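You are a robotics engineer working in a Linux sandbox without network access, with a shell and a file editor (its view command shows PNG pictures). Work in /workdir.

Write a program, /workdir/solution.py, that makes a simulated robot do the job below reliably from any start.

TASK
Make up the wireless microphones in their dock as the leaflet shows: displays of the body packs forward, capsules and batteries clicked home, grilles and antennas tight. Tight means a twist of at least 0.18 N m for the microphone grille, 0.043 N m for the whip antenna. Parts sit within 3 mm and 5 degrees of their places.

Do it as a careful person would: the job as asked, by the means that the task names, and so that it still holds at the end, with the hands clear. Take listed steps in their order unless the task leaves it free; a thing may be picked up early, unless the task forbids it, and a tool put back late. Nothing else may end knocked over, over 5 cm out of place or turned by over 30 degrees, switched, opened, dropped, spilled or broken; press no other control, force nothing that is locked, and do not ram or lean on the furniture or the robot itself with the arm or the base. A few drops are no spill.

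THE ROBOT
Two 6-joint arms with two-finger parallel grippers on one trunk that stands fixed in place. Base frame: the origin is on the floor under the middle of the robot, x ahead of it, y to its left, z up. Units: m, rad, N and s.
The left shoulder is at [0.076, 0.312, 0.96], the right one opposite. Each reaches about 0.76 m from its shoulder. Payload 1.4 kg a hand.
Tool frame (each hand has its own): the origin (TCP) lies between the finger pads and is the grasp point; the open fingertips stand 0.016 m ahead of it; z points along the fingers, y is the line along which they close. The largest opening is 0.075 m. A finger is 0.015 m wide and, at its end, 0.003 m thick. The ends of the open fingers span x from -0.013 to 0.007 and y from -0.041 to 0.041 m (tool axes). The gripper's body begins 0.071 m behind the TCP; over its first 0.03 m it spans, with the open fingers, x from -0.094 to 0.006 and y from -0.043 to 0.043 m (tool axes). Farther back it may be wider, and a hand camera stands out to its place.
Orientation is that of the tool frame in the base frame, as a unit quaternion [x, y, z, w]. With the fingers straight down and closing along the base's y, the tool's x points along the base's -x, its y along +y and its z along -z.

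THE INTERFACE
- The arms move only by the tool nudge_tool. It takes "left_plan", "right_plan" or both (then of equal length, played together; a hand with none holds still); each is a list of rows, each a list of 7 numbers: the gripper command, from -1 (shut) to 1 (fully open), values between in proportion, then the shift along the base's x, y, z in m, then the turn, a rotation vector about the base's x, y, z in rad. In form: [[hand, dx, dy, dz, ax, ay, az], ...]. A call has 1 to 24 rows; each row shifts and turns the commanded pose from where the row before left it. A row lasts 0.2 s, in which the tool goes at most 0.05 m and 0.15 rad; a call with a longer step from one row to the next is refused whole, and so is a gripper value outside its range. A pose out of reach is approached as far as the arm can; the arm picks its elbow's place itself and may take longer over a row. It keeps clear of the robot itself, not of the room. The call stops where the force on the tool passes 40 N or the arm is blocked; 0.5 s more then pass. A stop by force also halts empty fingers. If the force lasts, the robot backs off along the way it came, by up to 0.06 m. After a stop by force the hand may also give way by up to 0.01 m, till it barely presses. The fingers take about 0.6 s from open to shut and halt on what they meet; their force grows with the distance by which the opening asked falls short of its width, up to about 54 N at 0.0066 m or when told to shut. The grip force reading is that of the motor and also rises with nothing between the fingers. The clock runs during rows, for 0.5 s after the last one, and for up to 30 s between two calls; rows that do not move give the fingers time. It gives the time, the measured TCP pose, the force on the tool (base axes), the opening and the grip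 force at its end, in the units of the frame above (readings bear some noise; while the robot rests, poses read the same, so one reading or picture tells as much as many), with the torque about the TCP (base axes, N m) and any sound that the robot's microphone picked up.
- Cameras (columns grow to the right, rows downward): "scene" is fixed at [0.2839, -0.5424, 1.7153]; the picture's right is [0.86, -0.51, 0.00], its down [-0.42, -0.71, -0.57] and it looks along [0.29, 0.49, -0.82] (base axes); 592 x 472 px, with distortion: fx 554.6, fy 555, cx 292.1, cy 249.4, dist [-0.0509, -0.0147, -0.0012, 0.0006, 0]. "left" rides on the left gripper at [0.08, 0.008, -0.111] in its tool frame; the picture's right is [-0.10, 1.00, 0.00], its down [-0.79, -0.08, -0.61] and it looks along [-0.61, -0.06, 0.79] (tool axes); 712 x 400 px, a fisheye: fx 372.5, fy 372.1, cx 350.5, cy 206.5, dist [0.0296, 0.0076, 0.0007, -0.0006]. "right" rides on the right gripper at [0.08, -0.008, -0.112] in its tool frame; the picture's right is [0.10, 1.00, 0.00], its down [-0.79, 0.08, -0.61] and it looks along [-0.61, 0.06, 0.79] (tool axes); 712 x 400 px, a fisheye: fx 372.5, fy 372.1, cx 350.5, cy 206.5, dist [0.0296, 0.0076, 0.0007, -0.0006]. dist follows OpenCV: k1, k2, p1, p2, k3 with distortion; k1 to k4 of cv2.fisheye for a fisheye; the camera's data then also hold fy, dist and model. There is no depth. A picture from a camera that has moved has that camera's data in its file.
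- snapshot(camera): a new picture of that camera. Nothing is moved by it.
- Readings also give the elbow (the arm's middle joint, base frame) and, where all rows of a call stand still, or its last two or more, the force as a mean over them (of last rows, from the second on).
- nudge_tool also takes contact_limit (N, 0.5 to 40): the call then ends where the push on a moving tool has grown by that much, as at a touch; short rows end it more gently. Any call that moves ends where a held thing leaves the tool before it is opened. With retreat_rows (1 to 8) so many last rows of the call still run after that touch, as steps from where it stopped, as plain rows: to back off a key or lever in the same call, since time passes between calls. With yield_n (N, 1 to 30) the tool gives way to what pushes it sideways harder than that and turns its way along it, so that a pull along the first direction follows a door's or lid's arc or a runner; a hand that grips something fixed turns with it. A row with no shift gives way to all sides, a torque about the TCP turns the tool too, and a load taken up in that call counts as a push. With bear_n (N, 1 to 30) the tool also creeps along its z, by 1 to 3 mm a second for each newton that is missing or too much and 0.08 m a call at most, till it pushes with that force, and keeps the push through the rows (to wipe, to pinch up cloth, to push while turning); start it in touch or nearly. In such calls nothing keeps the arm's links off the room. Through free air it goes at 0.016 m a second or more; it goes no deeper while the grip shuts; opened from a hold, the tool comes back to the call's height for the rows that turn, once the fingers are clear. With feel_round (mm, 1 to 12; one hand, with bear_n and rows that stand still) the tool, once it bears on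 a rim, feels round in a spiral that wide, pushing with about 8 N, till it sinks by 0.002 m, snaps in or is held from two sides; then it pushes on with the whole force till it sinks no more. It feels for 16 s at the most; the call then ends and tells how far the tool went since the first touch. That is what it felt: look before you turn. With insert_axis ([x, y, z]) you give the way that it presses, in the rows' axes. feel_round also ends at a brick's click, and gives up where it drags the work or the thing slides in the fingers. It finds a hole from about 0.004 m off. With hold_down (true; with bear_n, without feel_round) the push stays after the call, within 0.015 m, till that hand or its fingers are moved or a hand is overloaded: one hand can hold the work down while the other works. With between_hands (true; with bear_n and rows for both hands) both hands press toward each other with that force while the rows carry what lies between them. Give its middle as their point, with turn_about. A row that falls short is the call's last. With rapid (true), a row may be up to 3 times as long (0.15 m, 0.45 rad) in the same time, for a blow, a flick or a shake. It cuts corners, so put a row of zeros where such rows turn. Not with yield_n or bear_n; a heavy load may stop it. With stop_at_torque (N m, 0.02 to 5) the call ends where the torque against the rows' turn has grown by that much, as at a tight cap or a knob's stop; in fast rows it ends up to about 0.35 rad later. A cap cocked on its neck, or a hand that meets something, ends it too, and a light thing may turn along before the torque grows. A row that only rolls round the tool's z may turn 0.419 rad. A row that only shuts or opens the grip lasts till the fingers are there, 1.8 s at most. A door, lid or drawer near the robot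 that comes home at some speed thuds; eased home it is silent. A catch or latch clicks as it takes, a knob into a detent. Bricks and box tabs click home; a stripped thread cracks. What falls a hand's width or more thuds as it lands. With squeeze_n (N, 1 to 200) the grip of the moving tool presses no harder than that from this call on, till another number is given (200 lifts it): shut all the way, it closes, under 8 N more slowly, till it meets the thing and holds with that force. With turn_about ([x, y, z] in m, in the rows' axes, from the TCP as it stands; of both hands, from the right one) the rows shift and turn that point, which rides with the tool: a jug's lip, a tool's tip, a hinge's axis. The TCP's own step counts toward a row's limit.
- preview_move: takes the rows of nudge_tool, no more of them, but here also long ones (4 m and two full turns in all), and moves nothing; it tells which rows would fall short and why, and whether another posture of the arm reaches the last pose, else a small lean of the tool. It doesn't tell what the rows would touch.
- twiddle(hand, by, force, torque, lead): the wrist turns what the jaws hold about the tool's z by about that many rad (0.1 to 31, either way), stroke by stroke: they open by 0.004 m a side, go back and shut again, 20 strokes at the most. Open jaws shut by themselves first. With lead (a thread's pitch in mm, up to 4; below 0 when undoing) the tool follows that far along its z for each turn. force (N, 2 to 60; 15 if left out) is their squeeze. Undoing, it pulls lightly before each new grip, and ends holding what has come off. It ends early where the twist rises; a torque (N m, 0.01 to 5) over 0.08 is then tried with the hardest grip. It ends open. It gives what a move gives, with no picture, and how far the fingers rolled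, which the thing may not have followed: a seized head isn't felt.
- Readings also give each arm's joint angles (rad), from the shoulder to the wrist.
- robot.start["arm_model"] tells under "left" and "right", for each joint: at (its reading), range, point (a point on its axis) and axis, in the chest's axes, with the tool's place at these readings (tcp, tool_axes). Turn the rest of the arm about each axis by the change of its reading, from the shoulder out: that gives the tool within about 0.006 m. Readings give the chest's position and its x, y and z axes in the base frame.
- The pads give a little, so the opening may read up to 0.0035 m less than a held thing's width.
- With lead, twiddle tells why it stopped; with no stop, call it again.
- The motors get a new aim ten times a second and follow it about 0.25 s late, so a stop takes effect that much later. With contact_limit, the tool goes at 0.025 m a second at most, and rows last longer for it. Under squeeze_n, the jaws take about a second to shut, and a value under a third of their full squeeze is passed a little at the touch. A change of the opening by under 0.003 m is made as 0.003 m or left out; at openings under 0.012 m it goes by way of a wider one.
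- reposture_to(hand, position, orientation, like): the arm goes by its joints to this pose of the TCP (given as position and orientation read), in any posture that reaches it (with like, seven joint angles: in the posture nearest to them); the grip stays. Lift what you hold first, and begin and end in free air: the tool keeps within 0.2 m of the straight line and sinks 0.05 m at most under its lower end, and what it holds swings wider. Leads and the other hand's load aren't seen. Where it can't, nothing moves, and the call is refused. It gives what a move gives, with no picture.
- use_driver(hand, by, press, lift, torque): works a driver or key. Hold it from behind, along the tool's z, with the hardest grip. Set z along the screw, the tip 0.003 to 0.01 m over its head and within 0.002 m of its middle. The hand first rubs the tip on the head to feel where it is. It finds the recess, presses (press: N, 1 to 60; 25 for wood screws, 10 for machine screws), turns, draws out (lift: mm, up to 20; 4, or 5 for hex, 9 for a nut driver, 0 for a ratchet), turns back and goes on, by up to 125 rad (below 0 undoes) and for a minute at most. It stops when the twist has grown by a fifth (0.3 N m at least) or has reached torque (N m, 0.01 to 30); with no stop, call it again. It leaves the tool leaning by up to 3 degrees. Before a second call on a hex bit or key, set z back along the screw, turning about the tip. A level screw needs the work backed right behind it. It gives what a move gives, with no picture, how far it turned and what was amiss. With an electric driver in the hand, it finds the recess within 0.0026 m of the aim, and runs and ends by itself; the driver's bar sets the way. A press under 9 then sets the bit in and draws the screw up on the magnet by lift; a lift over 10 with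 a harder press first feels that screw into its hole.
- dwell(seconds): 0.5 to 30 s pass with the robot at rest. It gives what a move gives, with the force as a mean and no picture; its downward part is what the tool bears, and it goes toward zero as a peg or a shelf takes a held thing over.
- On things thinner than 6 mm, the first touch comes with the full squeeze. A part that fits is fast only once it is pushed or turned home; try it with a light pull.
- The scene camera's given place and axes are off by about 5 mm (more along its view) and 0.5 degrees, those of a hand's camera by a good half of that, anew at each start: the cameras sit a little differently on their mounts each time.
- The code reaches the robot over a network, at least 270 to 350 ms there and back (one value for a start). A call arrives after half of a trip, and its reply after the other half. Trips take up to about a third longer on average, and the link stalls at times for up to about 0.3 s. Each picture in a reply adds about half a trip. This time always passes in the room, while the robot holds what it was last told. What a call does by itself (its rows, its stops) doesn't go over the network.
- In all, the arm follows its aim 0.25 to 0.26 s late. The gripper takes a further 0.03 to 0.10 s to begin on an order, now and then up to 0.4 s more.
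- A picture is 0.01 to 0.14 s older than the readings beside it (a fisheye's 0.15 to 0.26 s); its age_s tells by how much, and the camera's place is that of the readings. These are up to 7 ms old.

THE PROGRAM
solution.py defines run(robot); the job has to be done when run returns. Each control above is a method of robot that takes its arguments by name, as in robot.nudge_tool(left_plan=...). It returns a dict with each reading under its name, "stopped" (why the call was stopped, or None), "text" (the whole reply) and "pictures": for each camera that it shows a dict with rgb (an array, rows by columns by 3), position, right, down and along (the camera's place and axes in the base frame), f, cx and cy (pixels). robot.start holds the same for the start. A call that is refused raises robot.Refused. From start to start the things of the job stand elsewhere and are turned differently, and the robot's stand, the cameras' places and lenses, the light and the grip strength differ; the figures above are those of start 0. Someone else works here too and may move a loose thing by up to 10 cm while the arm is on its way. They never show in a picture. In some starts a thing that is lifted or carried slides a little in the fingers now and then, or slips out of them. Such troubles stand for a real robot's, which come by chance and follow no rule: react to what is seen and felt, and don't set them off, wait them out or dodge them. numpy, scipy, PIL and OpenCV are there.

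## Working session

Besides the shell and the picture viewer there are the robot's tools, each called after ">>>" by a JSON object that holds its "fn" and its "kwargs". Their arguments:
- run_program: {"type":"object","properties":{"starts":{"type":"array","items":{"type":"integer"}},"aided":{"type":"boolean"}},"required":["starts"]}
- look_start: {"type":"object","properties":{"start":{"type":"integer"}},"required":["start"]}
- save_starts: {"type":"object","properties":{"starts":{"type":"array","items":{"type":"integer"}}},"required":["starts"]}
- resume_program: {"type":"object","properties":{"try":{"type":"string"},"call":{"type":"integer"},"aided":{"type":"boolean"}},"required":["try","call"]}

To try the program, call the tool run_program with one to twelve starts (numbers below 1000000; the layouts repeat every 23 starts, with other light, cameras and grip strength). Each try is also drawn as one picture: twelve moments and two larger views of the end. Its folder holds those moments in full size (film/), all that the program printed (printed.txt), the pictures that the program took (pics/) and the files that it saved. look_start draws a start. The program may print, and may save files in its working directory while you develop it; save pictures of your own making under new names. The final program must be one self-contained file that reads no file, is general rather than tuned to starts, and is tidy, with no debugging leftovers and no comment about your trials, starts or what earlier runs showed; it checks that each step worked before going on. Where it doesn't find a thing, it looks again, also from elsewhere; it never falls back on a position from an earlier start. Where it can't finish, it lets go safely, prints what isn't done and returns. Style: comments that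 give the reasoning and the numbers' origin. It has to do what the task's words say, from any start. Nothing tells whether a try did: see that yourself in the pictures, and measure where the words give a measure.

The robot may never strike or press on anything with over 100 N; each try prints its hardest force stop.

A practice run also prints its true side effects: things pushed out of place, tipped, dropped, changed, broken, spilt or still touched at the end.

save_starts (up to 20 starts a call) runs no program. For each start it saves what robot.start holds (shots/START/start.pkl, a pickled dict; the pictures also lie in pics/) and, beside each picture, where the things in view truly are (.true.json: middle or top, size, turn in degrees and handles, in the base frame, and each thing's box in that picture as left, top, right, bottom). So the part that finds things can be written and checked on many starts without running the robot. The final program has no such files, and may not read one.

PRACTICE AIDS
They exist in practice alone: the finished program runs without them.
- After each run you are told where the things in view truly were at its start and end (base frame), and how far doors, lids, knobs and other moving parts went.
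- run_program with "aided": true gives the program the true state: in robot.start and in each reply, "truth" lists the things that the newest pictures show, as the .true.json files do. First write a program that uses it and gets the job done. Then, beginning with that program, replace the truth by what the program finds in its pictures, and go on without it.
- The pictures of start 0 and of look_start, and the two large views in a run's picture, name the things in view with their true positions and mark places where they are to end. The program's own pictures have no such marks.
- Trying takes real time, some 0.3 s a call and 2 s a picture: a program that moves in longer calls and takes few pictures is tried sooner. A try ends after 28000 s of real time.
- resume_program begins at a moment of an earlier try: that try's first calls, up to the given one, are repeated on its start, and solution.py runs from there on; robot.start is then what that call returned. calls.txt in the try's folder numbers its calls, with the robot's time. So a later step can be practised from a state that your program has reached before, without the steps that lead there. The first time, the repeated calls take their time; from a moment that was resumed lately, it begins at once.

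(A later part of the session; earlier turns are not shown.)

```bash
cd /workdir && sed -n 1,32p dev/fnd.py && grep -n "RESTS\|FALLS\|^ROUND\|UPRIGHT\|def resting" -A1 src/b_shapes.py | head -40 && grep -n "PALM\b\|FINGERS =\|_SKIN" -A3 src/b_shapes.py | head -50
cat > dev/lint.py <<'E'
# names that are called in a function although a parameter or local shadows a global function; unknown names; unused globals
import ast,builtins,sys,re
src=open(sys.argv[1] if len(sys.argv)>1 else '/workdir/solution.py').read(); t=ast.parse(src)
top={n.name for n in t.body if isinstance(n,(ast.FunctionDef,ast.ClassDef))}
glob=set(top)|set(dir(builtins))
for n in t.body:
    if isinstance(n,(ast.Import,ast.ImportFrom)): glob|={(a.asname or a.name).split('.')[0] for a in n.names}
    elif not isinstance(n,(ast.FunctionDef,ast.ClassDef)): glob|={x.id for x in ast.walk(n) if isinstance(x,ast.Name) and isinstance(x.ctx,ast.Store)}
fns=[n for n in t.body if isinstance(n,ast.FunctionDef)]+[m for n in t.body if isinstance(n,ast.ClassDef) for m in n.body if isinstance(m,ast.FunctionDef)]
for f in fns:
    loc={x.arg for x in ast.walk(f) if isinstance(x,ast.arg)}|{x.id for x in ast.walk(f) if isinstance(x,ast.Name) and isinstance(x.ctx,ast.Store)}
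    inner={x.name for x in ast.walk(f) if isinstance(x,(ast.FunctionDef,ast.ClassDef,ast.ExceptHandler))}|{(a.asname or a.name) for x in ast.walk(f) if isinstance(x,(ast.Import,ast.ImportFrom)) for a in x.names}
    called={x.func.id for x in ast.walk(f) if isinstance(x,ast.Call) and isinstance(x.func,ast.Name)}
    if loc&called&top: print('SHADOW',f.name,loc&called&top)
    unk={x.id for x in ast.walk(f) if isinstance(x,ast.Name)}-loc-inner-glob
    if unk: print('UNKNOWN',f.name,unk)
for name in sorted((glob-set(dir(builtins)))|{f.name for f in fns}):
    if not name.startswith('__') and len(re.findall(r'\b%s\b'%name,src))<2 and len(sys.argv)>1: print('unused',name)
E
python3 dev/lint.py
```

```text
# offline survey replay: python3 dev/fnd.py [-v] starts...
from offline import *
G=load(); globals().update(G)
import builtins,time; print=builtins.print
class Replay:
    def __init__(s,n):
        old=glob.glob(f'/workdir/runs/*_start{n}/survey.pkl')
        if old: s.start,s.out=pickle.load(open(old[-1],'rb'))
        else:
            d=sorted(glob.glob(f'/workdir/runs/*_start{n}'))[0 if int(n)!=40 and int(n)!=49 else -1]; s.start,log=read_log(d); s.out=[]; last=s.start
            for _,name,kw,r,look in log:
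                if name!='snapshot': last=r
                elif len(s.out)<10: s.out.append(dict(camera=kw['camera'],picture=pickle.load(open(f'{d}/ov/{look:03d}.pkl','rb'))['picture'],reply=last,lean=[np.zeros(6)]*2))
        s.truth=Fake(int(n)%23).truth
    def snapshot(s,camera): return {'pictures':{camera:s.now['picture']}}
def errors(w,truth):
    """per thing error after the best rigid alignment in the plane"""
    pairs=[]
    for t in w.things:
        c=[x for x in truth if TRUE_SHAPES.get(x['name']) is t.shape]
        if c: pairs.append((t,min(c,key=lambda x:np.linalg.norm(x['centre']-t.middle))))
    if not pairs: return []
    P=np.array([t.middle[:2] for t,_ in pairs]); Q=np.array([x['centre'][:2] for _,x in pairs]); ok=np.linalg.norm(P-Q,axis=1)<.04
    if ok.sum()>=3:
        a=(P-P[ok].mean(0))@[1,1j]; b=(Q-Q[ok].mean(0))@[1,1j]; r=np.sum((b*a.conj())[ok]); r/=abs(r); e=abs(a*r-b); dy=np.angle(r)
    else: e=np.linalg.norm(P-Q,axis=1); dy=0
    out=[]
    for (t,x),d in zip(pairs,e):
        flag=''
        if t.shape in (DOCK,HOLDER,BLACK_PACK,BEIGE_PACK):
            y=wrap(np.arctan2(t.T[1,0],t.T[0,0])+dy-x['yaw']*DEG)/DEG
            if t.shape is HOLDER: y=(y+90)%180-90
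200:UPRIGHT = np.eye(4)
201:RESTS = {HANDLE: [lying(15, 2 / 135)], CAPSULE: [lying(10), UPRIGHT], ANTENNA: [lying(6.4)],
202-         BATTERY: [lying(7, 0, np.pi / 2)]}
--
204:FALLS = {CAPSULE: [upside_down(CAPSULE)], GRILLE: [lying(17, 0.2)], BLACK_PACK: FALLEN_PACK, BEIGE_PACK: FALLEN_PACK,
205:         BATTERY: [UPRIGHT, upside_down(BATTERY), lying(18.1)]}
206:ROUND = (HANDLE, RED_RING, BLUE_RING, CAPSULE, GRILLE, ANTENNA)
207-ANTENNA_HOLES = shift(np.array([-62, -22, 22, 62]) * MM, 0, 4 * MM)  # in the holder, whichever way round it is
--
218:def resting(shape, rest, xy, heading):
219-    """The pose of a part that rests in this way with its middle over a point of the table."""
183:FINGERS = [finger(-1), finger(1)]
184:PALM = Shape('palm', [brick((-94, 6), (-45, 45), (-101, -60), HAND_COLOUR, trust=0)])
185:FINGER_SKINS = [skin(f.solids, lambda p: 4 * MM + 0.14 * np.linalg.norm(p)) for f in FINGERS]
186:PALM_SKIN = skin(PALM.solids, lambda p: 18 * MM)
187-
188-
189-def lying(height_mm, rise=0.0, spin=0.0):
SHADOW approach {'gap'}
```

```bash
cd /workdir && python3 - <<'E'
import sys; sys.path[:0]=['dev']
from ed import *
edit('src/g_skills.py',('def approach(self, arm, thing, grasp, width, gap):','def approach(self, arm, thing, grasp, width, spare):'),('min(width + gap, WIDEST)','min(width + spare, WIDEST)'),
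 ('def let_go(self, arm, gap):','def let_go(self, arm, spare):'),('arm.width + gap + 1.5','arm.width + spare + 1.5'))
E
mkdir -p dev/cache && cat > dev/dry.py <<'E'
# kinematic dry run of the whole job from a surveyed state: python3 dev/dry.py [-v] [-fP] layouts...
import os; os.environ['OPENBLAS_NUM_THREADS']='1'
from fnd import *
import traceback
STARTS={n%23:n for n in (23,24,25,26,27,28,30,31,32,33,34,50,52,58,59,60,61,62,64,65,66,67,68,40)}
class DryRobot:
    class Refused(Exception): pass
    def __init__(s,start): s.start,s.n,s.t,s.truth,s.looks=start,0,0.,None,0
def surveyed(L):
    """A job whose world is the replayed survey of layout L."""
    p=f'/workdir/dev/cache/{L}.pkl'
    if not os.path.exists(p):
        w=replay(STARTS[L]); things_from_truth(w,w.robot.truth) if w.lost else None
        st=dict(w.robot.start); st.pop('truth',None)
        pickle.dump((st,w.estimate.x,w.estimate.cov,w.bare,[(t.name,t.T,t.parent is not None) for t in w.things],[(a.base.T,) for a in w.arms]),open(p,'wb'))
    st,x,cov,bare,things,_=pickle.load(open(p,'rb')); job=Job(DryRobot(st)); w=job.world; w.bare=bare
    n=next(i for i in range(len(x)) if i==np.r_[np.arange(len(x))[w.arms[1].play]].max())+1
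    w.estimate.x[:n]=x[:n]
    for name,T,on in sorted(things,key=lambda t:t[2]):
        t=next(t for t in w.lost if t.name==name); w.lost.remove(t); w.things.append(t); t.grain=0
        H=w.all(HOLDER)[0] if on else None
        t.rest_on(H,inverse(H.T)@T if on else T,RESTING)
    for a in w.arms: a.set_read(tool_at(a.side,a.home)); a.q=a.goal=a.command=a.home; a.aim=a.read
    w.all(DOCK)[0].seat=job.dock; job.dock.done=True
    return job,w
def seat_it(w,seat,thing):
    thing.seat=seat; thing.rest_on(seat.below.part,seat.home,seat.fit.play); seat.done=True
S=type('S',(),dict(w=None,p=0,rng=None,log=[],hidden={},v=False))
def note(*a,**k):
    s=' '.join(map(str,a))
    if S.v: print(s) if not s.startswith(('   stroke sq','   hop','   set in','   lowered','   seen','   result','CHECK')) else 0
    elif not s.startswith((' ','==','CHECK')) and s not in S.log: S.log.append(s)
def d_look(w,arm=None):
    w.robot.t+=1.5; w.robot.n+=1; w.robot.looks+=1
    view=w.view=View(arm.lens if arm else w.robot.start['pictures']['scene'],(arm.camera if arm else w.scene).T)
    for t,T in list(S.hidden.items()):
        if view.shows(view.project(T[:3,3])) and arm:
            del S.hidden[t]
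            if t in w.lost: w.lost.remove(t); w.things.append(t)
            t.rest_on(None,T,RESTING)
    return {t:(50,.9) for t in w.things if w.in_view(view,t)}
def d_play(a,rows,**o): a.robot.t+=.2*len(rows)+.9*(len(rows)//24+1); a.robot.n+=len(rows)//24+1
def put(a,q): a.q=a.goal=np.array(q); a.read=tool_at(a.side,a.q)
def d_follow(a,path,speed=1.,push=None,free=True,rest=0):
    P=np.vstack([a.q,path]); d_play(a,a.rows(path,speed,push)); w=S.w
    if free:
        fine=np.vstack([np.linspace(p,q,int(abs(q-p).max()/.03)+2) for p,q in zip(P,P[1:])])
        r=np.concatenate([w.room(a,fine[k:k+100],a.width) for k in range(0,len(fine),100)])
        if r.min()<min(-.002,r[0]-.001): note('HIT %.0f in %s'%(r.min()*1e3,'<'.join(f.name for f in traceback.extract_stack()[-2:-6:-1])))
    put(a,path[-1])
    if a.load and len(P)>1 and abs(P[-1]-P[0]).max()>.3 and S.rng.random()<S.p and not a.load.seat:
        t=a.load; c=w.places(t); T=c[S.rng.integers(len(c))]; S.hidden[t]=T; a.width=0; note('(slip %s)'%t.name)
    elif free and S.rng.random()<S.p/30: note('(held back)'); raise Trouble('injected')
def d_trim(a,change): d_play(a,[0,0]); put(a,a.q+change)
def d_open(a,width): a.grip=float(np.clip(2*width/WIDEST-1,-1,1)); a.width=min(width,WIDEST); d_play(a,[0]*3); a.torque=np.zeros(3); a.partner.torque=np.zeros(3)
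def d_shut(a,sq): a.grip=-1.; a.width=a.width if a.load else 0; d_play(a,[0]*6)
def d_grip(h,a,t,width,sq):
    a.shut(sq); a.width=width-.002; a.torque=np.array([0,0,.05+.1*(sq>20)]); a.partner.torque=np.array([0,0,-.2-.01*sq])
def d_press(h,a,tool,point): a.robot.t+=15; put(a,a.joints(tool)); return True
def stub():
    G['print']=note; G['checkpoint']=lambda *a:0
    World.look=d_look; Arm.follow,Arm.trim,Arm.open_to,Arm.shut,Arm.play_rows=d_follow,d_trim,d_open,d_shut,d_play
    Hands.grip=d_grip; Fitter.press=d_press
if __name__=='__main__':
    stub(); S.v='-v' in sys.argv; S.p=next((float(a[2:]) for a in sys.argv if a.startswith('-f')),0)
    first=next((int(a[2:]) for a in sys.argv if a.startswith('-s')),0)
    for L in (int(a) for a in sys.argv[1:] if a[0]!='-'):
        job,w=surveyed(L); S.w,S.log,S.hidden,S.rng=w,[],{},np.random.default_rng(L+int(S.p*1000)); t0=time.process_time()
        for seat in job.seats[1:first]: seat_it(w,seat,min(job.loose(seat),key=lambda t:np.linalg.norm(t.middle-seat.at(0)[:3,3])))
        try: job.work()
        except Exception: S.log.append('CRASH '+traceback.format_exc()[-700:])
        print('L%d cpu %.0f t %.0f looks %d:'%(L,time.process_time()-t0,w.robot.t,w.robot.looks),' | '.join(S.log),flush=True)
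E
cat > dev/dryall.sh <<'E'
#!/bin/sh
cd /workdir; O=""; L=""; for a in "$@"; do case $a in -*) O="$O $a";; *) L="$L $a";; esac; done; L=${L:-$(seq 0 22)}
echo $L | tr ' ' '\n' | xargs -P2 -I{} python3 dev/dry.py $O {} 2>&1 | grep -v "^   register\|^[0-9]" | cut -c1-${W:-500} | sort -V
E
chmod +x dev/dryall.sh; sed -i "s#open('/tmp/all.py','w').write(src)#open('/tmp/all.py','w').write(src)#" dev/offline.py; time python3 dev/dry.py -v 1 2>&1 | tail -70 | cut -c1-170
```

```text
Traceback (most recent call last):
  File "/workdir/dev/dry.py", line 68, in <module>
    job,w=surveyed(L); S.w,S.log,S.hidden,S.rng=w,[],{},np.random.default_rng(L+int(S.p*1000)); t0=time.process_time()
          ~~~~~~~~^^^
  File "/workdir/dev/dry.py", line 13, in surveyed
    w=replay(STARTS[L]); things_from_truth(w,w.robot.truth) if w.lost else None
  File "/workdir/dev/fnd.py", line 55, in replay
    seen=w.look(arm)
  File "/workdir/dev/dry.py", line 34, in d_look
    w.robot.t+=1.5; w.robot.n+=1; w.robot.looks+=1
    ^^^^^^^^^
AttributeError: 'Replay' object has no attribute 't'
real	0m0.606s
user	0m0.490s
sys	0m0.071s
```

```bash
cd /workdir && export OPENBLAS_NUM_THREADS=1 && time (seq 0 22 | xargs -P2 -I{} python3 -c "
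import sys; sys.path[:0]=['dev']
from dry import *
surveyed({})" 2>&1 | grep -v "^   register\|^[0-9]" | tail); time python3 dev/dry.py -v 1 2>&1 | tail -70 | cut -c1-170
```

```text
  File "/workdir/dev/dry.py", line 13, in surveyed
    w=replay(STARTS[L]); things_from_truth(w,w.robot.truth) if w.lost else None
  File "/workdir/dev/fnd.py", line 50, in replay
    r=Replay(n); w=World(r); ims=[]; t0=time.process_time()
  File "/workdir/dev/fnd.py", line 10, in __init__
    d=sorted(glob.glob(f'/workdir/runs/*_start{n}'))[0 if int(n)!=40 and int(n)!=49 else -1]; s.start,log=read_log(d); s.out=[]; last=s.start
                                                                                                          ~~~~~~~~^^^
  File "/workdir/dev/offline.py", line 9, in read_log
    f=open(d+'/log.pkl','rb'); out=[]
FileNotFoundError: [Errno 2] No such file or directory: '/workdir/runs/040_start40/log.pkl'
== CH1 handle  t=0
  legs [('left', 90, 5, 0.6, 1.2)]
== CH2 handle  t=50
  legs [('left', 80, 1, 0.6, 1.2)]
== CH1 red ring  t=108
  legs [('right', 50, 2, 1.1, 1.2)]
== CH2 blue ring  t=160
  legs [('left', 50, 2, 0.9, 1.3)]
== CH1 capsule  t=212
  legs [('right', -90, 2, 0.3, 1.6), ('right', 75, 2, 1.6, 1.5)]
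  legs [('right', 75, 2, 0.4, 1.5)]
== CH2 capsule  t=314
  legs [('right', 75, 2, 0.4, 1.6)]
== CH1 grille  t=384
  legs [('right', 40, 0, 0.5, 1.0)]
   strokes right tilt 45 cost 2.4 [310. 410. 360.]
   pair cost 4.5
   strokes right tilt 30 cost 2.5 [320. 395. 360.]
== CH2 grille  t=759
  legs [('right', 45, 0, 0.4, 1.0)]
   strokes left tilt 70 cost 2.6 [255. 355. 305.]
   pair cost 4.5
   strokes right tilt 30 cost 3.6 [330. 375. 365.]
== CH3 black pack  t=1159
  legs [('right', 70, 6, 0.5, 1.9)]
HIT -15 in withdraw<back_off<let_go<leave_in
== CH4 beige pack  t=1224
  legs [('right', 0, 8, 0.5, 1.6), ('left', 30, 10, 1.7, 1.5)]
  legs [('left', 30, 10, 0.5, 1.5)]
== CH3 antenna  t=1334
  legs [('left', 55, 5, 0.5, 0.9)]
   strokes left tilt 40 cost 2.3 [320. 420. 370.]
== CH4 antenna  t=1677
  legs [('left', 55, 5, 0.6, 0.9)]
   strokes left tilt 40 cost 2.2 [325. 425. 375.]
== CH3 battery  t=2025
  legs [('right', 80, 5, 1.2, 2.2)]
   press with left tilt 50 cost 1.1
HIT -8 in go<press_with_fingertips<complete<attend_to
HIT -7 in withdraw<back_off<press_with_fingertips<complete
== CH4 battery  t=2131
  legs [('right', -75, 5, 1.3, 2.3), ('right', 80, 5, 2.3, 2.2)]
  legs [('right', 80, 5, 1.1, 2.2)]
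   press with left tilt 50 cost 1.1
L1 cpu 71 t 2327 looks 255: 
real	2m14.689s
user	4m15.829s
sys	0m9.201s

real	1m11.897s
user	1m11.672s
sys	0m0.216s
```

```bash
cd /workdir && export OPENBLAS_NUM_THREADS=1 && ls runs/040_start40 | head -20; ls runs | grep -i "start17\|start63\|start40"; python3 - <<'E'
import sys; sys.path[:0]=['dev']
from ed import *
edit('dev/dry.py',("""note('HIT %.0f in %s'%(r.min()*1e3,'<'.join(f.name for f in traceback.extract_stack()[-2:-6:-1])))""",
"""
            q=fine[r.argmin()][None]; who=max([None]+w.things,key=lambda t:w.room(a,q,a.width,instead={t:None})[0])
            note('HIT %s %.0f at %d/%d in %s'%(who and who.name,r.min()*1e3,r.argmin(),len(r),'<'.join('%s'%f.name for f in traceback.extract_stack()[-2:-6:-1])))"""))
E
python3 dev/dry.py -v -s9 1 2>&1 | grep HIT
```

```text
calls.txt
ck110.pkl
ck1146.pkl
ck1363.pkl
ck137.pkl
ck168.pkl
ck207.pkl
ck23.pkl
ck692.pkl
ck76.pkl
dbg.txt
film
film.png
ov
pics
printed.txt
solution.py
007_start17
008_start17
009_start17
010_start17
011_start17
012_start17
013_start17
014_start17
015_start17
016_start17
017_start17
018_start17
019_start17
020_start17
021_start17
022_start17
024_start17
025_start17
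026_start17
027_start17
028_start17
029_start17
030_start17
031_start17
032_start17
033_start17
034_start17
035_start17
036_start17
037_start17
038_start17
040_start40
HIT None -8 at 1/8 in go<press_with_fingertips<complete<attend_to
HIT None -7 at 5/12 in withdraw<back_off<press_with_fingertips<complete
```

```bash
cd /workdir && export OPENBLAS_NUM_THREADS=1 && python3 - <<'E'
import sys; sys.path[:0]=['dev']
from ed import *
edit('src/e_world.py',('''    def viewpoints(self, arm, points, cost):
        """Postures from which the arm's camera sees all the points, the cheapest first.

        `cost` rates (azimuth of the camera from the points, its elevation, its distance).
''','''    def viewpoints(self, arm, points, cost, busy=()):
        """Postures from which the arm's camera sees all the points, the cheapest first.

        `cost` rates (azimuth of the camera from the points, its elevation, its distance); `busy` lists
        postures that the other arm is going to take meanwhile.
'''),('''            for k in batch[self.room(arm, q[batch], arm.width) > 0.02]:
''','''            for theirs in (arm.partner.q, *busy):
                batch = batch[self.room(arm, q[batch], arm.width, partner=(theirs, WIDEST)) > 0.02] if len(batch) else batch
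            for k in batch:
'''))
edit('src/g_skills.py',('def go_and_view(self, arm, points, cost):','def go_and_view(self, arm, points, cost, busy=()):'),('np.array(points), cost), 3)','np.array(points), cost, busy), 3)'),
('''    def call_witness(self, arm, points):
        """A camera judges distance poorly, so the free hand's looks on from the side. Gives the arms that look."""
''','''    def call_witness(self, arm, points, top, bottom):
        """A camera judges distance poorly, so the free hand's looks on from the side while the tool works between
        the poses `top` and `bottom` and backs off. Gives the arms that look."""
        busy = arm.joints(np.array([T @ shift(0, 0, -back) for T in (top, bottom) for back in (0, BACK_OFF)]))
'''),('''2 * np.abs(elevation - 20 * DEG)))
        return''','''2 * np.abs(elevation - 20 * DEG)), busy)
        return'''))
edit('src/h_fitting.py',('''        self.carry_to(arm, seat.at(fit.entry + 0.02) @ spin)
        eyes = self.call_witness(arm, place(seat.at(fit.entry), [(0, 0, 0), (0, 0, 0.008)]))
        if len(eyes) > 1:
            world.look(arm.partner)

        def tool(height):
            return self.tool_for(arm, seat.at(height) @ spin)

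''','''
        def tool(height):
            return self.tool_for(arm, seat.at(height) @ spin)

        self.carry_to(arm, seat.at(fit.entry + 0.02) @ spin)
        eyes = self.call_witness(arm, place(seat.at(fit.entry), [(0, 0, 0), (0, 0, 0.008)]), tool(fit.entry), tool(fit.landing))
        if len(eyes) > 1:
            world.look(arm.partner)
'''),('''        for eye in self.call_witness(arm, place(thing.T, [(0, 0, thing.shape.size[2])]))[:-1]:
''','''        top = place(thing.T, [(0, 0, thing.shape.size[2])])
        for eye in self.call_witness(arm, top, tool(0.003), tool(-seat.miss(thing)[1]))[:-1]:
'''))
edit('dev/dry.py',("        w=replay(STARTS[L]); things_from_truth(w,w.robot.truth) if w.lost else None\n","""        if L==17: w=World(Fake(17)); w.bare=pickle.load(open('/workdir/dev/cache/16.pkl','rb'))[3]
        else: w=replay(STARTS[L])
        things_from_truth(w,w.robot.truth) if w.lost else None
        for t in w.all(ANTENNA): t.parent or t.rest_on(w.all(HOLDER)[0],inverse(w.all(HOLDER)[0].T)@t.T,RESTING)
"""))
E
python3 -c "
import sys; sys.path[:0]=['dev']
from dry import *
print(surveyed(17)[1].lost)"; dev/build.sh dev/full.py; python3 dev/lint.py; (W=900 dev/dryall.sh > /tmp/dry1.txt 2>&1 &) ; sleep 560; cat /tmp/dry1.txt
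```

```text
[<Thing object at 0x7f1c70ada0a0>]
```

>>> {"fn": "run_program", "kwargs": {"starts": [70,74,75,76,78], "aided": true}}

```text
start 70: the program ran to its end; ended at 3862 s after 1882 calls; force stops 0; side effects: none; picture: runs/043_start70/film.png
truly, at the start (base frame, m): charging dock middle [0.558, -0.013, 0.765], turned 110.0 degrees; microphone handle middle [0.45, 0.206, 0.758], turned -81.0 degrees; red channel ring middle [0.338, 0.135, 0.748], turned 65.0 degrees; microphone handle middle [0.424, 0.291, 0.758], turned -85.0 degrees; blue channel ring middle [0.371, -0.037, 0.748], turned -72.0 degrees; black body pack middle [0.561, -0.435, 0.786], turned 71.0 degrees; beige body pack middle [0.291, -0.443, 0.786], turned -87.0 degrees; microphone capsule middle [0.451, -0.263, 0.752], turned -132.0 degrees; microphone grille middle [0.458, -0.44, 0.77], turned -142.0 degrees; microphone capsule middle [0.33, 0.058, 0.752], turned -39.0 degrees; microphone grille middle [0.355, -0.173, 0.77], turned -31.0 degrees; whip antenna middle [0.38, -0.276, 0.788], turned -90.0 degrees; slim battery middle [0.629, -0.251, 0.749], turned -96.0 degrees; whip antenna middle [0.38, -0.316, 0.788], turned -90.0 degrees; slim battery middle [0.528, -0.249, 0.749], turned -9.0 degrees; parts holder middle [0.38, -0.338, 0.75], turned -90.0 degrees
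truly, at the end (base frame, m): charging dock middle [0.557, -0.013, 0.765], turned 109.0 degrees; microphone handle middle [0.59, -0.131, 0.834], turned -78.0 degrees; red channel ring middle [0.589, -0.132, 0.893], turned 66.0 degrees; microphone handle middle [0.565, -0.059, 0.834], turned -113.0 degrees; blue channel ring middle [0.565, -0.06, 0.893], turned -57.0 degrees; black body pack middle [0.537, 0.011, 0.796], turned 109.0 degrees; beige body pack middle [0.51, 0.089, 0.796], turned 109.0 degrees; microphone grille middle [0.565, -0.059, 0.927], turned -18.0 degrees; microphone grille middle [0.59, -0.131, 0.927], turned 15.0 degrees; whip antenna middle [0.532, 0.033, 0.876], turned -40.0 degrees; slim battery middle [0.515, 0.081, 0.817], turned 109.0 degrees; whip antenna middle [0.505, 0.11, 0.876], turned -41.0 degrees; slim battery middle [0.542, 0.003, 0.817], turned 109.0 degrees; parts holder middle [0.381, -0.338, 0.75], turned -90.0 degrees
t=3862 calls=1882 looks=389 undone=['CH1 grille', 'CH2 grille']

start 74: the program ran to its end; ended at 3781 s after 1784 calls; force stops 0; side effects: none; picture: runs/043_start74/film.png
truly, at the start (base frame, m): charging dock middle [0.577, -0.155, 0.765], turned -88.0 degrees; microphone handle middle [0.49, 0.101, 0.758], turned -96.0 degrees; red channel ring middle [0.476, 0.031, 0.748], turned -40.0 degrees; microphone handle middle [0.53, 0.208, 0.758], turned -125.0 degrees; blue channel ring middle [0.479, -0.063, 0.748], turned 160.0 degrees; black body pack middle [0.392, -0.173, 0.786], turned 104.0 degrees; beige body pack middle [0.417, -0.297, 0.786], turned 96.0 degrees; microphone capsule middle [0.476, -0.161, 0.752], turned -42.0 degrees; microphone grille middle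 [0.476, -0.227, 0.77], turned -88.0 degrees; microphone capsule middle [0.63, 0.056, 0.752], turned -65.0 degrees; microphone grille middle [0.693, -0.547, 0.77], turned 6.0 degrees; whip antenna middle [0.48, -0.376, 0.788], turned -90.0 degrees; slim battery middle [0.54, -0.502, 0.773], turned -127.0 degrees; whip antenna middle [0.48, -0.416, 0.788], turned -90.0 degrees; slim battery middle [0.405, -0.406, 0.749], turned 46.0 degrees; parts holder middle [0.48, -0.438, 0.75], turned -90.0 degrees
truly, at the end (base frame, m): charging dock middle [0.577, -0.156, 0.765], turned -88.0 degrees; microphone handle middle [0.58, -0.034, 0.834], turned -58.0 degrees; red channel ring middle [0.58, -0.034, 0.893], turned 40.0 degrees; microphone handle middle [0.583, -0.11, 0.834], turned -91.0 degrees; blue channel ring middle [0.583, -0.11, 0.893], turned -175.0 degrees; black body pack middle [0.588, -0.185, 0.796], turned -88.0 degrees; beige body pack middle [0.591, -0.266, 0.796], turned -88.0 degrees; microphone grille middle [0.58, -0.034, 0.927], turned -19.0 degrees; microphone grille middle [0.583, -0.11, 0.927], turned 63.0 degrees; whip antenna middle [0.587, -0.207, 0.876], turned -47.0 degrees; slim battery middle [0.589, -0.258, 0.818], turned -88.0 degrees; whip antenna middle [0.59, -0.288, 0.876], turned -54.0 degrees; slim battery middle [0.586, -0.176, 0.818], turned 92.0 degrees; parts holder middle [0.481, -0.438, 0.75], turned -90.0 degrees
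t=3781 calls=1784 looks=386 undone=['CH2 grille']

start 75: the program ran to its end; ended at 6678 s after 3910 calls; force stops 2, the hardest at 284 N; side effects: radio ring blue on the floor; picture: runs/043_start75/film.png
truly, at the start (base frame, m): charging dock middle [0.583, 0.03, 0.765], turned -74.0 degrees; microphone handle middle [0.46, 0.257, 0.758], turned -81.0 degrees; red channel ring middle [0.444, -0.122, 0.748], turned 129.0 degrees; microphone handle middle [0.522, 0.374, 0.758], turned -117.0 degrees; blue channel ring middle [0.374, 0.156, 0.748], turned 8.0 degrees; black body pack middle [0.36, -0.289, 0.786], turned 108.0 degrees; beige body pack middle [0.52, -0.373, 0.786], turned -153.0 degrees; microphone capsule middle [0.411, 0.044, 0.752], turned -65.0 degrees; microphone grille middle [0.542, -0.206, 0.77], turned -169.0 degrees; microphone capsule middle [0.363, 0.06, 0.752], turned 179.0 degrees; microphone grille middle [0.353, -0.207, 0.77], turned 176.0 degrees; whip antenna middle [0.43, -0.226, 0.788], turned -90.0 degrees; slim battery middle [0.644, -0.193, 0.749], turned -41.0 degrees; whip antenna middle [0.43, -0.266, 0.788], turned -90.0 degrees; slim battery middle [0.608, -0.288, 0.749], turned 89.0 degrees; parts holder middle [0.43, -0.288, 0.75], turned -90.0 degrees
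truly, at the end (base frame, m): charging dock middle [0.583, 0.029, 0.765], turned -74.0 degrees; microphone handle middle [0.557, 0.149, 0.834], turned -39.0 degrees; red channel ring middle [0.578, 0.076, 0.893], turned 143.0 degrees; microphone handle middle [0.578, 0.075, 0.834], turned -70.0 degrees; black body pack middle [0.602, 0.003, 0.796], turned -74.0 degrees; beige body pack middle [0.624, -0.075, 0.796], turned -75.0 degrees; microphone grille middle [0.557, 0.149, 0.927], turned 23.0 degrees; microphone capsule middle [0.544, 0.07, 0.799], turned 35.0 degrees; microphone grille middle [0.353, -0.207, 0.77], turned 176.0 degrees; whip antenna middle [0.606, -0.019, 0.876], turned -14.0 degrees; slim battery middle [0.597, 0.011, 0.817], turned 106.0 degrees; whip antenna middle [0.628, -0.097, 0.876], turned -30.0 degrees; slim battery middle [0.337, -0.104, 0.749], turned 111.0 degrees; parts holder middle [0.432, -0.285, 0.75], turned -91.0 degrees
t=6678 calls=3910 looks=1038 undone=['CH2 blue ring', 'CH2 capsule', 'CH1 grille', 'CH2 grille', 'CH4 battery']

start 76: the program ran to its end; ended at 4202 s after 2279 calls; force stops 0; side effects: none; picture: runs/043_start76/film.png
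truly, at the start (base frame, m): charging dock middle [0.627, -0.04, 0.765], turned 87.0 degrees; microphone handle middle [0.558, 0.201, 0.758], turned -88.0 degrees; red channel ring middle [0.371, 0.216, 0.748], turned 151.0 degrees; microphone handle middle [0.521, 0.294, 0.758], turned -94.0 degrees; blue channel ring middle [0.405, 0.149, 0.748], turned 81.0 degrees; black body pack middle [0.531, -0.407, 0.786], turned 73.0 degrees; beige body pack middle [0.356, -0.378, 0.786], turned 125.0 degrees; microphone capsule middle [0.357, -0.028, 0.752], turned -31.0 degrees; microphone grille middle [0.461, -0.199, 0.77], turned -8.0 degrees; microphone capsule middle [0.416, -0.116, 0.752], turned -9.0 degrees; microphone grille middle [0.665, -0.455, 0.77], turned 77.0 degrees; whip antenna middle [0.43, -0.276, 0.788], turned -90.0 degrees; slim battery middle [0.483, -0.287, 0.773], turned -59.0 degrees; whip antenna middle [0.43, -0.316, 0.788], turned -90.0 degrees; slim battery middle [0.616, -0.28, 0.749], turned -12.0 degrees; parts holder middle [0.43, -0.338, 0.75], turned -90.0 degrees
truly, at the end (base frame, m): charging dock middle [0.61, -0.05, 0.765], turned 87.0 degrees; microphone handle middle [0.732, -0.445, 0.761], turned 22.0 degrees; red channel ring middle [0.406, -0.052, 0.764], turned 28.0 degrees; microphone handle middle [0.436, -0.104, 0.761], turned -158.0 degrees; blue channel ring middle [0.693, -0.4, 0.765], turned -153.0 degrees; black body pack middle [0.601, -0.02, 0.796], turned 86.0 degrees; beige body pack middle [0.606, 0.061, 0.796], turned 87.0 degrees; microphone grille middle [0.389, -0.023, 0.766], turned -145.0 degrees; microphone grille middle [0.671, -0.374, 0.766], turned -144.0 degrees; whip antenna middle [0.605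, 0.002, 0.876], turned -43.0 degrees; slim battery middle [0.483, -0.287, 0.773], turned -59.0 degrees; whip antenna middle [0.609, 0.083, 0.876], turned -30.0 degrees; slim battery middle [0.607, 0.052, 0.817], turned 87.0 degrees; parts holder middle [0.43, -0.338, 0.75], turned -90.0 degrees
t=4202 calls=2279 looks=524 undone=['CH1 handle', 'CH1 grille', 'CH2 grille', 'CH3 battery']

start 78: the program ran to its end; ended at 2241 s after 1231 calls; force stops 0; side effects: radio pack black is still touched; picture: runs/043_start78/film.png
truly, at the start (base frame, m): charging dock middle [0.594, 0.019, 0.765], turned -78.0 degrees; microphone handle middle [0.524, 0.227, 0.758], turned -86.0 degrees; red channel ring middle [0.362, 0.027, 0.748], turned -68.0 degrees; microphone handle middle [0.42, 0.345, 0.758], turned -83.0 degrees; blue channel ring middle [0.39, 0.179, 0.748], turned -111.0 degrees; black body pack middle [0.435, -0.432, 0.786], turned -159.0 degrees; beige body pack middle [0.671, -0.28, 0.786], turned -172.0 degrees; microphone capsule middle [0.421, 0.037, 0.752], turned 17.0 degrees; microphone grille middle [0.357, -0.152, 0.77], turned -20.0 degrees; microphone capsule middle [0.479, -0.045, 0.752], turned 175.0 degrees; microphone grille middle [0.468, 0.095, 0.77], turned 3.0 degrees; whip antenna middle [0.441, -0.152, 0.788], turned -89.0 degrees; slim battery middle [0.576, -0.205, 0.749], turned 152.0 degrees; whip antenna middle [0.442, -0.192, 0.788], turned -89.0 degrees; slim battery middle [0.366, -0.324, 0.749], turned 160.0 degrees; parts holder middle [0.443, -0.214, 0.75], turned -89.0 degrees
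truly, at the end (base frame, m): charging dock middle [0.646, -0.006, 0.765], turned -78.0 degrees; microphone handle middle [0.626, 0.116, 0.834], turned -17.0 degrees; red channel ring middle [0.626, 0.115, 0.893], turned 67.0 degrees; microphone handle middle [0.644, 0.041, 0.834], turned 41.0 degrees; blue channel ring middle [0.645, 0.041, 0.893], turned -19.0 degrees; black body pack middle [0.214, -0.459, 1.038], turned -136.0 degrees; beige body pack middle [0.671, -0.28, 0.786], turned -172.0 degrees; microphone grille middle [0.644, 0.041, 0.927], turned 171.0 degrees; microphone grille middle [0.626, 0.116, 0.927], turned 126.0 degrees; whip antenna middle [0.441, -0.152, 0.788], turned -89.0 degrees; slim battery middle [0.576, -0.205, 0.749], turned 152.0 degrees; whip antenna middle [0.442, -0.192, 0.788], turned -89.0 degrees; slim battery middle [0.366, -0.324, 0.749], turned 160.0 degrees
t=2236 calls=1231 looks=394 undone=['CH3 black pack', 'CH4 beige pack', 'CH3 antenna', 'CH4 antenna', 'CH3 battery', 'CH4 battery']
```

```bash
cd /workdir; cat /tmp/dry1.txt | cut -c1-420
```

```text
L0 cpu 120 t 2731 looks 277: HIT beige pack -11 at 13/25 in withdraw<back_off<let_go<leave_in | CH4 antenna: no grasp brings a antenna to its place
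L1 cpu 68 t 2301 looks 255: 
L2 cpu 47 t 1916 looks 215: CH1 red ring: no grasp brings a red ring to its place | not done: CH1 red ring | not done: CH1 grille
L3 cpu 95 t 2403 looks 269: CH2 capsule: no grasp brings a capsule to its place | CH3 black pack: no grasp brings a black pack to its place
L4 cpu 53 t 1215 looks 116: CH3 black pack: no grasp brings a black pack to its place | CH4 beige pack: no grasp brings a beige pack to its place | not done: CH3 black pack | not done: CH4 beige pack | not done: CH3 antenna | not done: CH4 antenna | not done: CH3 battery | not done: CH4 battery
L5 cpu 52 t 2175 looks 207: 
L6 cpu 61 t 2179 looks 205: 
L7 cpu 52 t 2220 looks 205: 
L8 cpu 105 t 2569 looks 238: 
L9 cpu 55 t 2113 looks 198: 
L10 cpu 55 t 2139 looks 197: CH3 black pack: no grasp brings a black pack to its place
L11 cpu 97 t 2129 looks 208: CH4 battery: no grasp brings a battery to its place | not done: CH4 battery
L12 cpu 86 t 2379 looks 230: 
L13 cpu 48 t 2206 looks 207: 
L14 cpu 55 t 2161 looks 217: 
L15 cpu 86 t 2201 looks 241: CH2 blue ring: no grasp brings a blue ring to its place
L16 cpu 96 t 2451 looks 267: 
L17 cpu 66 t 2350 looks 231: 
L18 cpu 49 t 2177 looks 235: 
L19 cpu 57 t 2210 looks 222: 
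L20 cpu 94 t 1781 looks 190: CH2 capsule: no grasp brings a capsule to its place | CH4 battery: no grasp brings a battery to its place | not done: CH2 capsule | not done: CH2 grille | not done: CH4 battery
L21 cpu 79 t 2152 looks 212: 
L22 cpu 57 t 2211 looks 232: 
```

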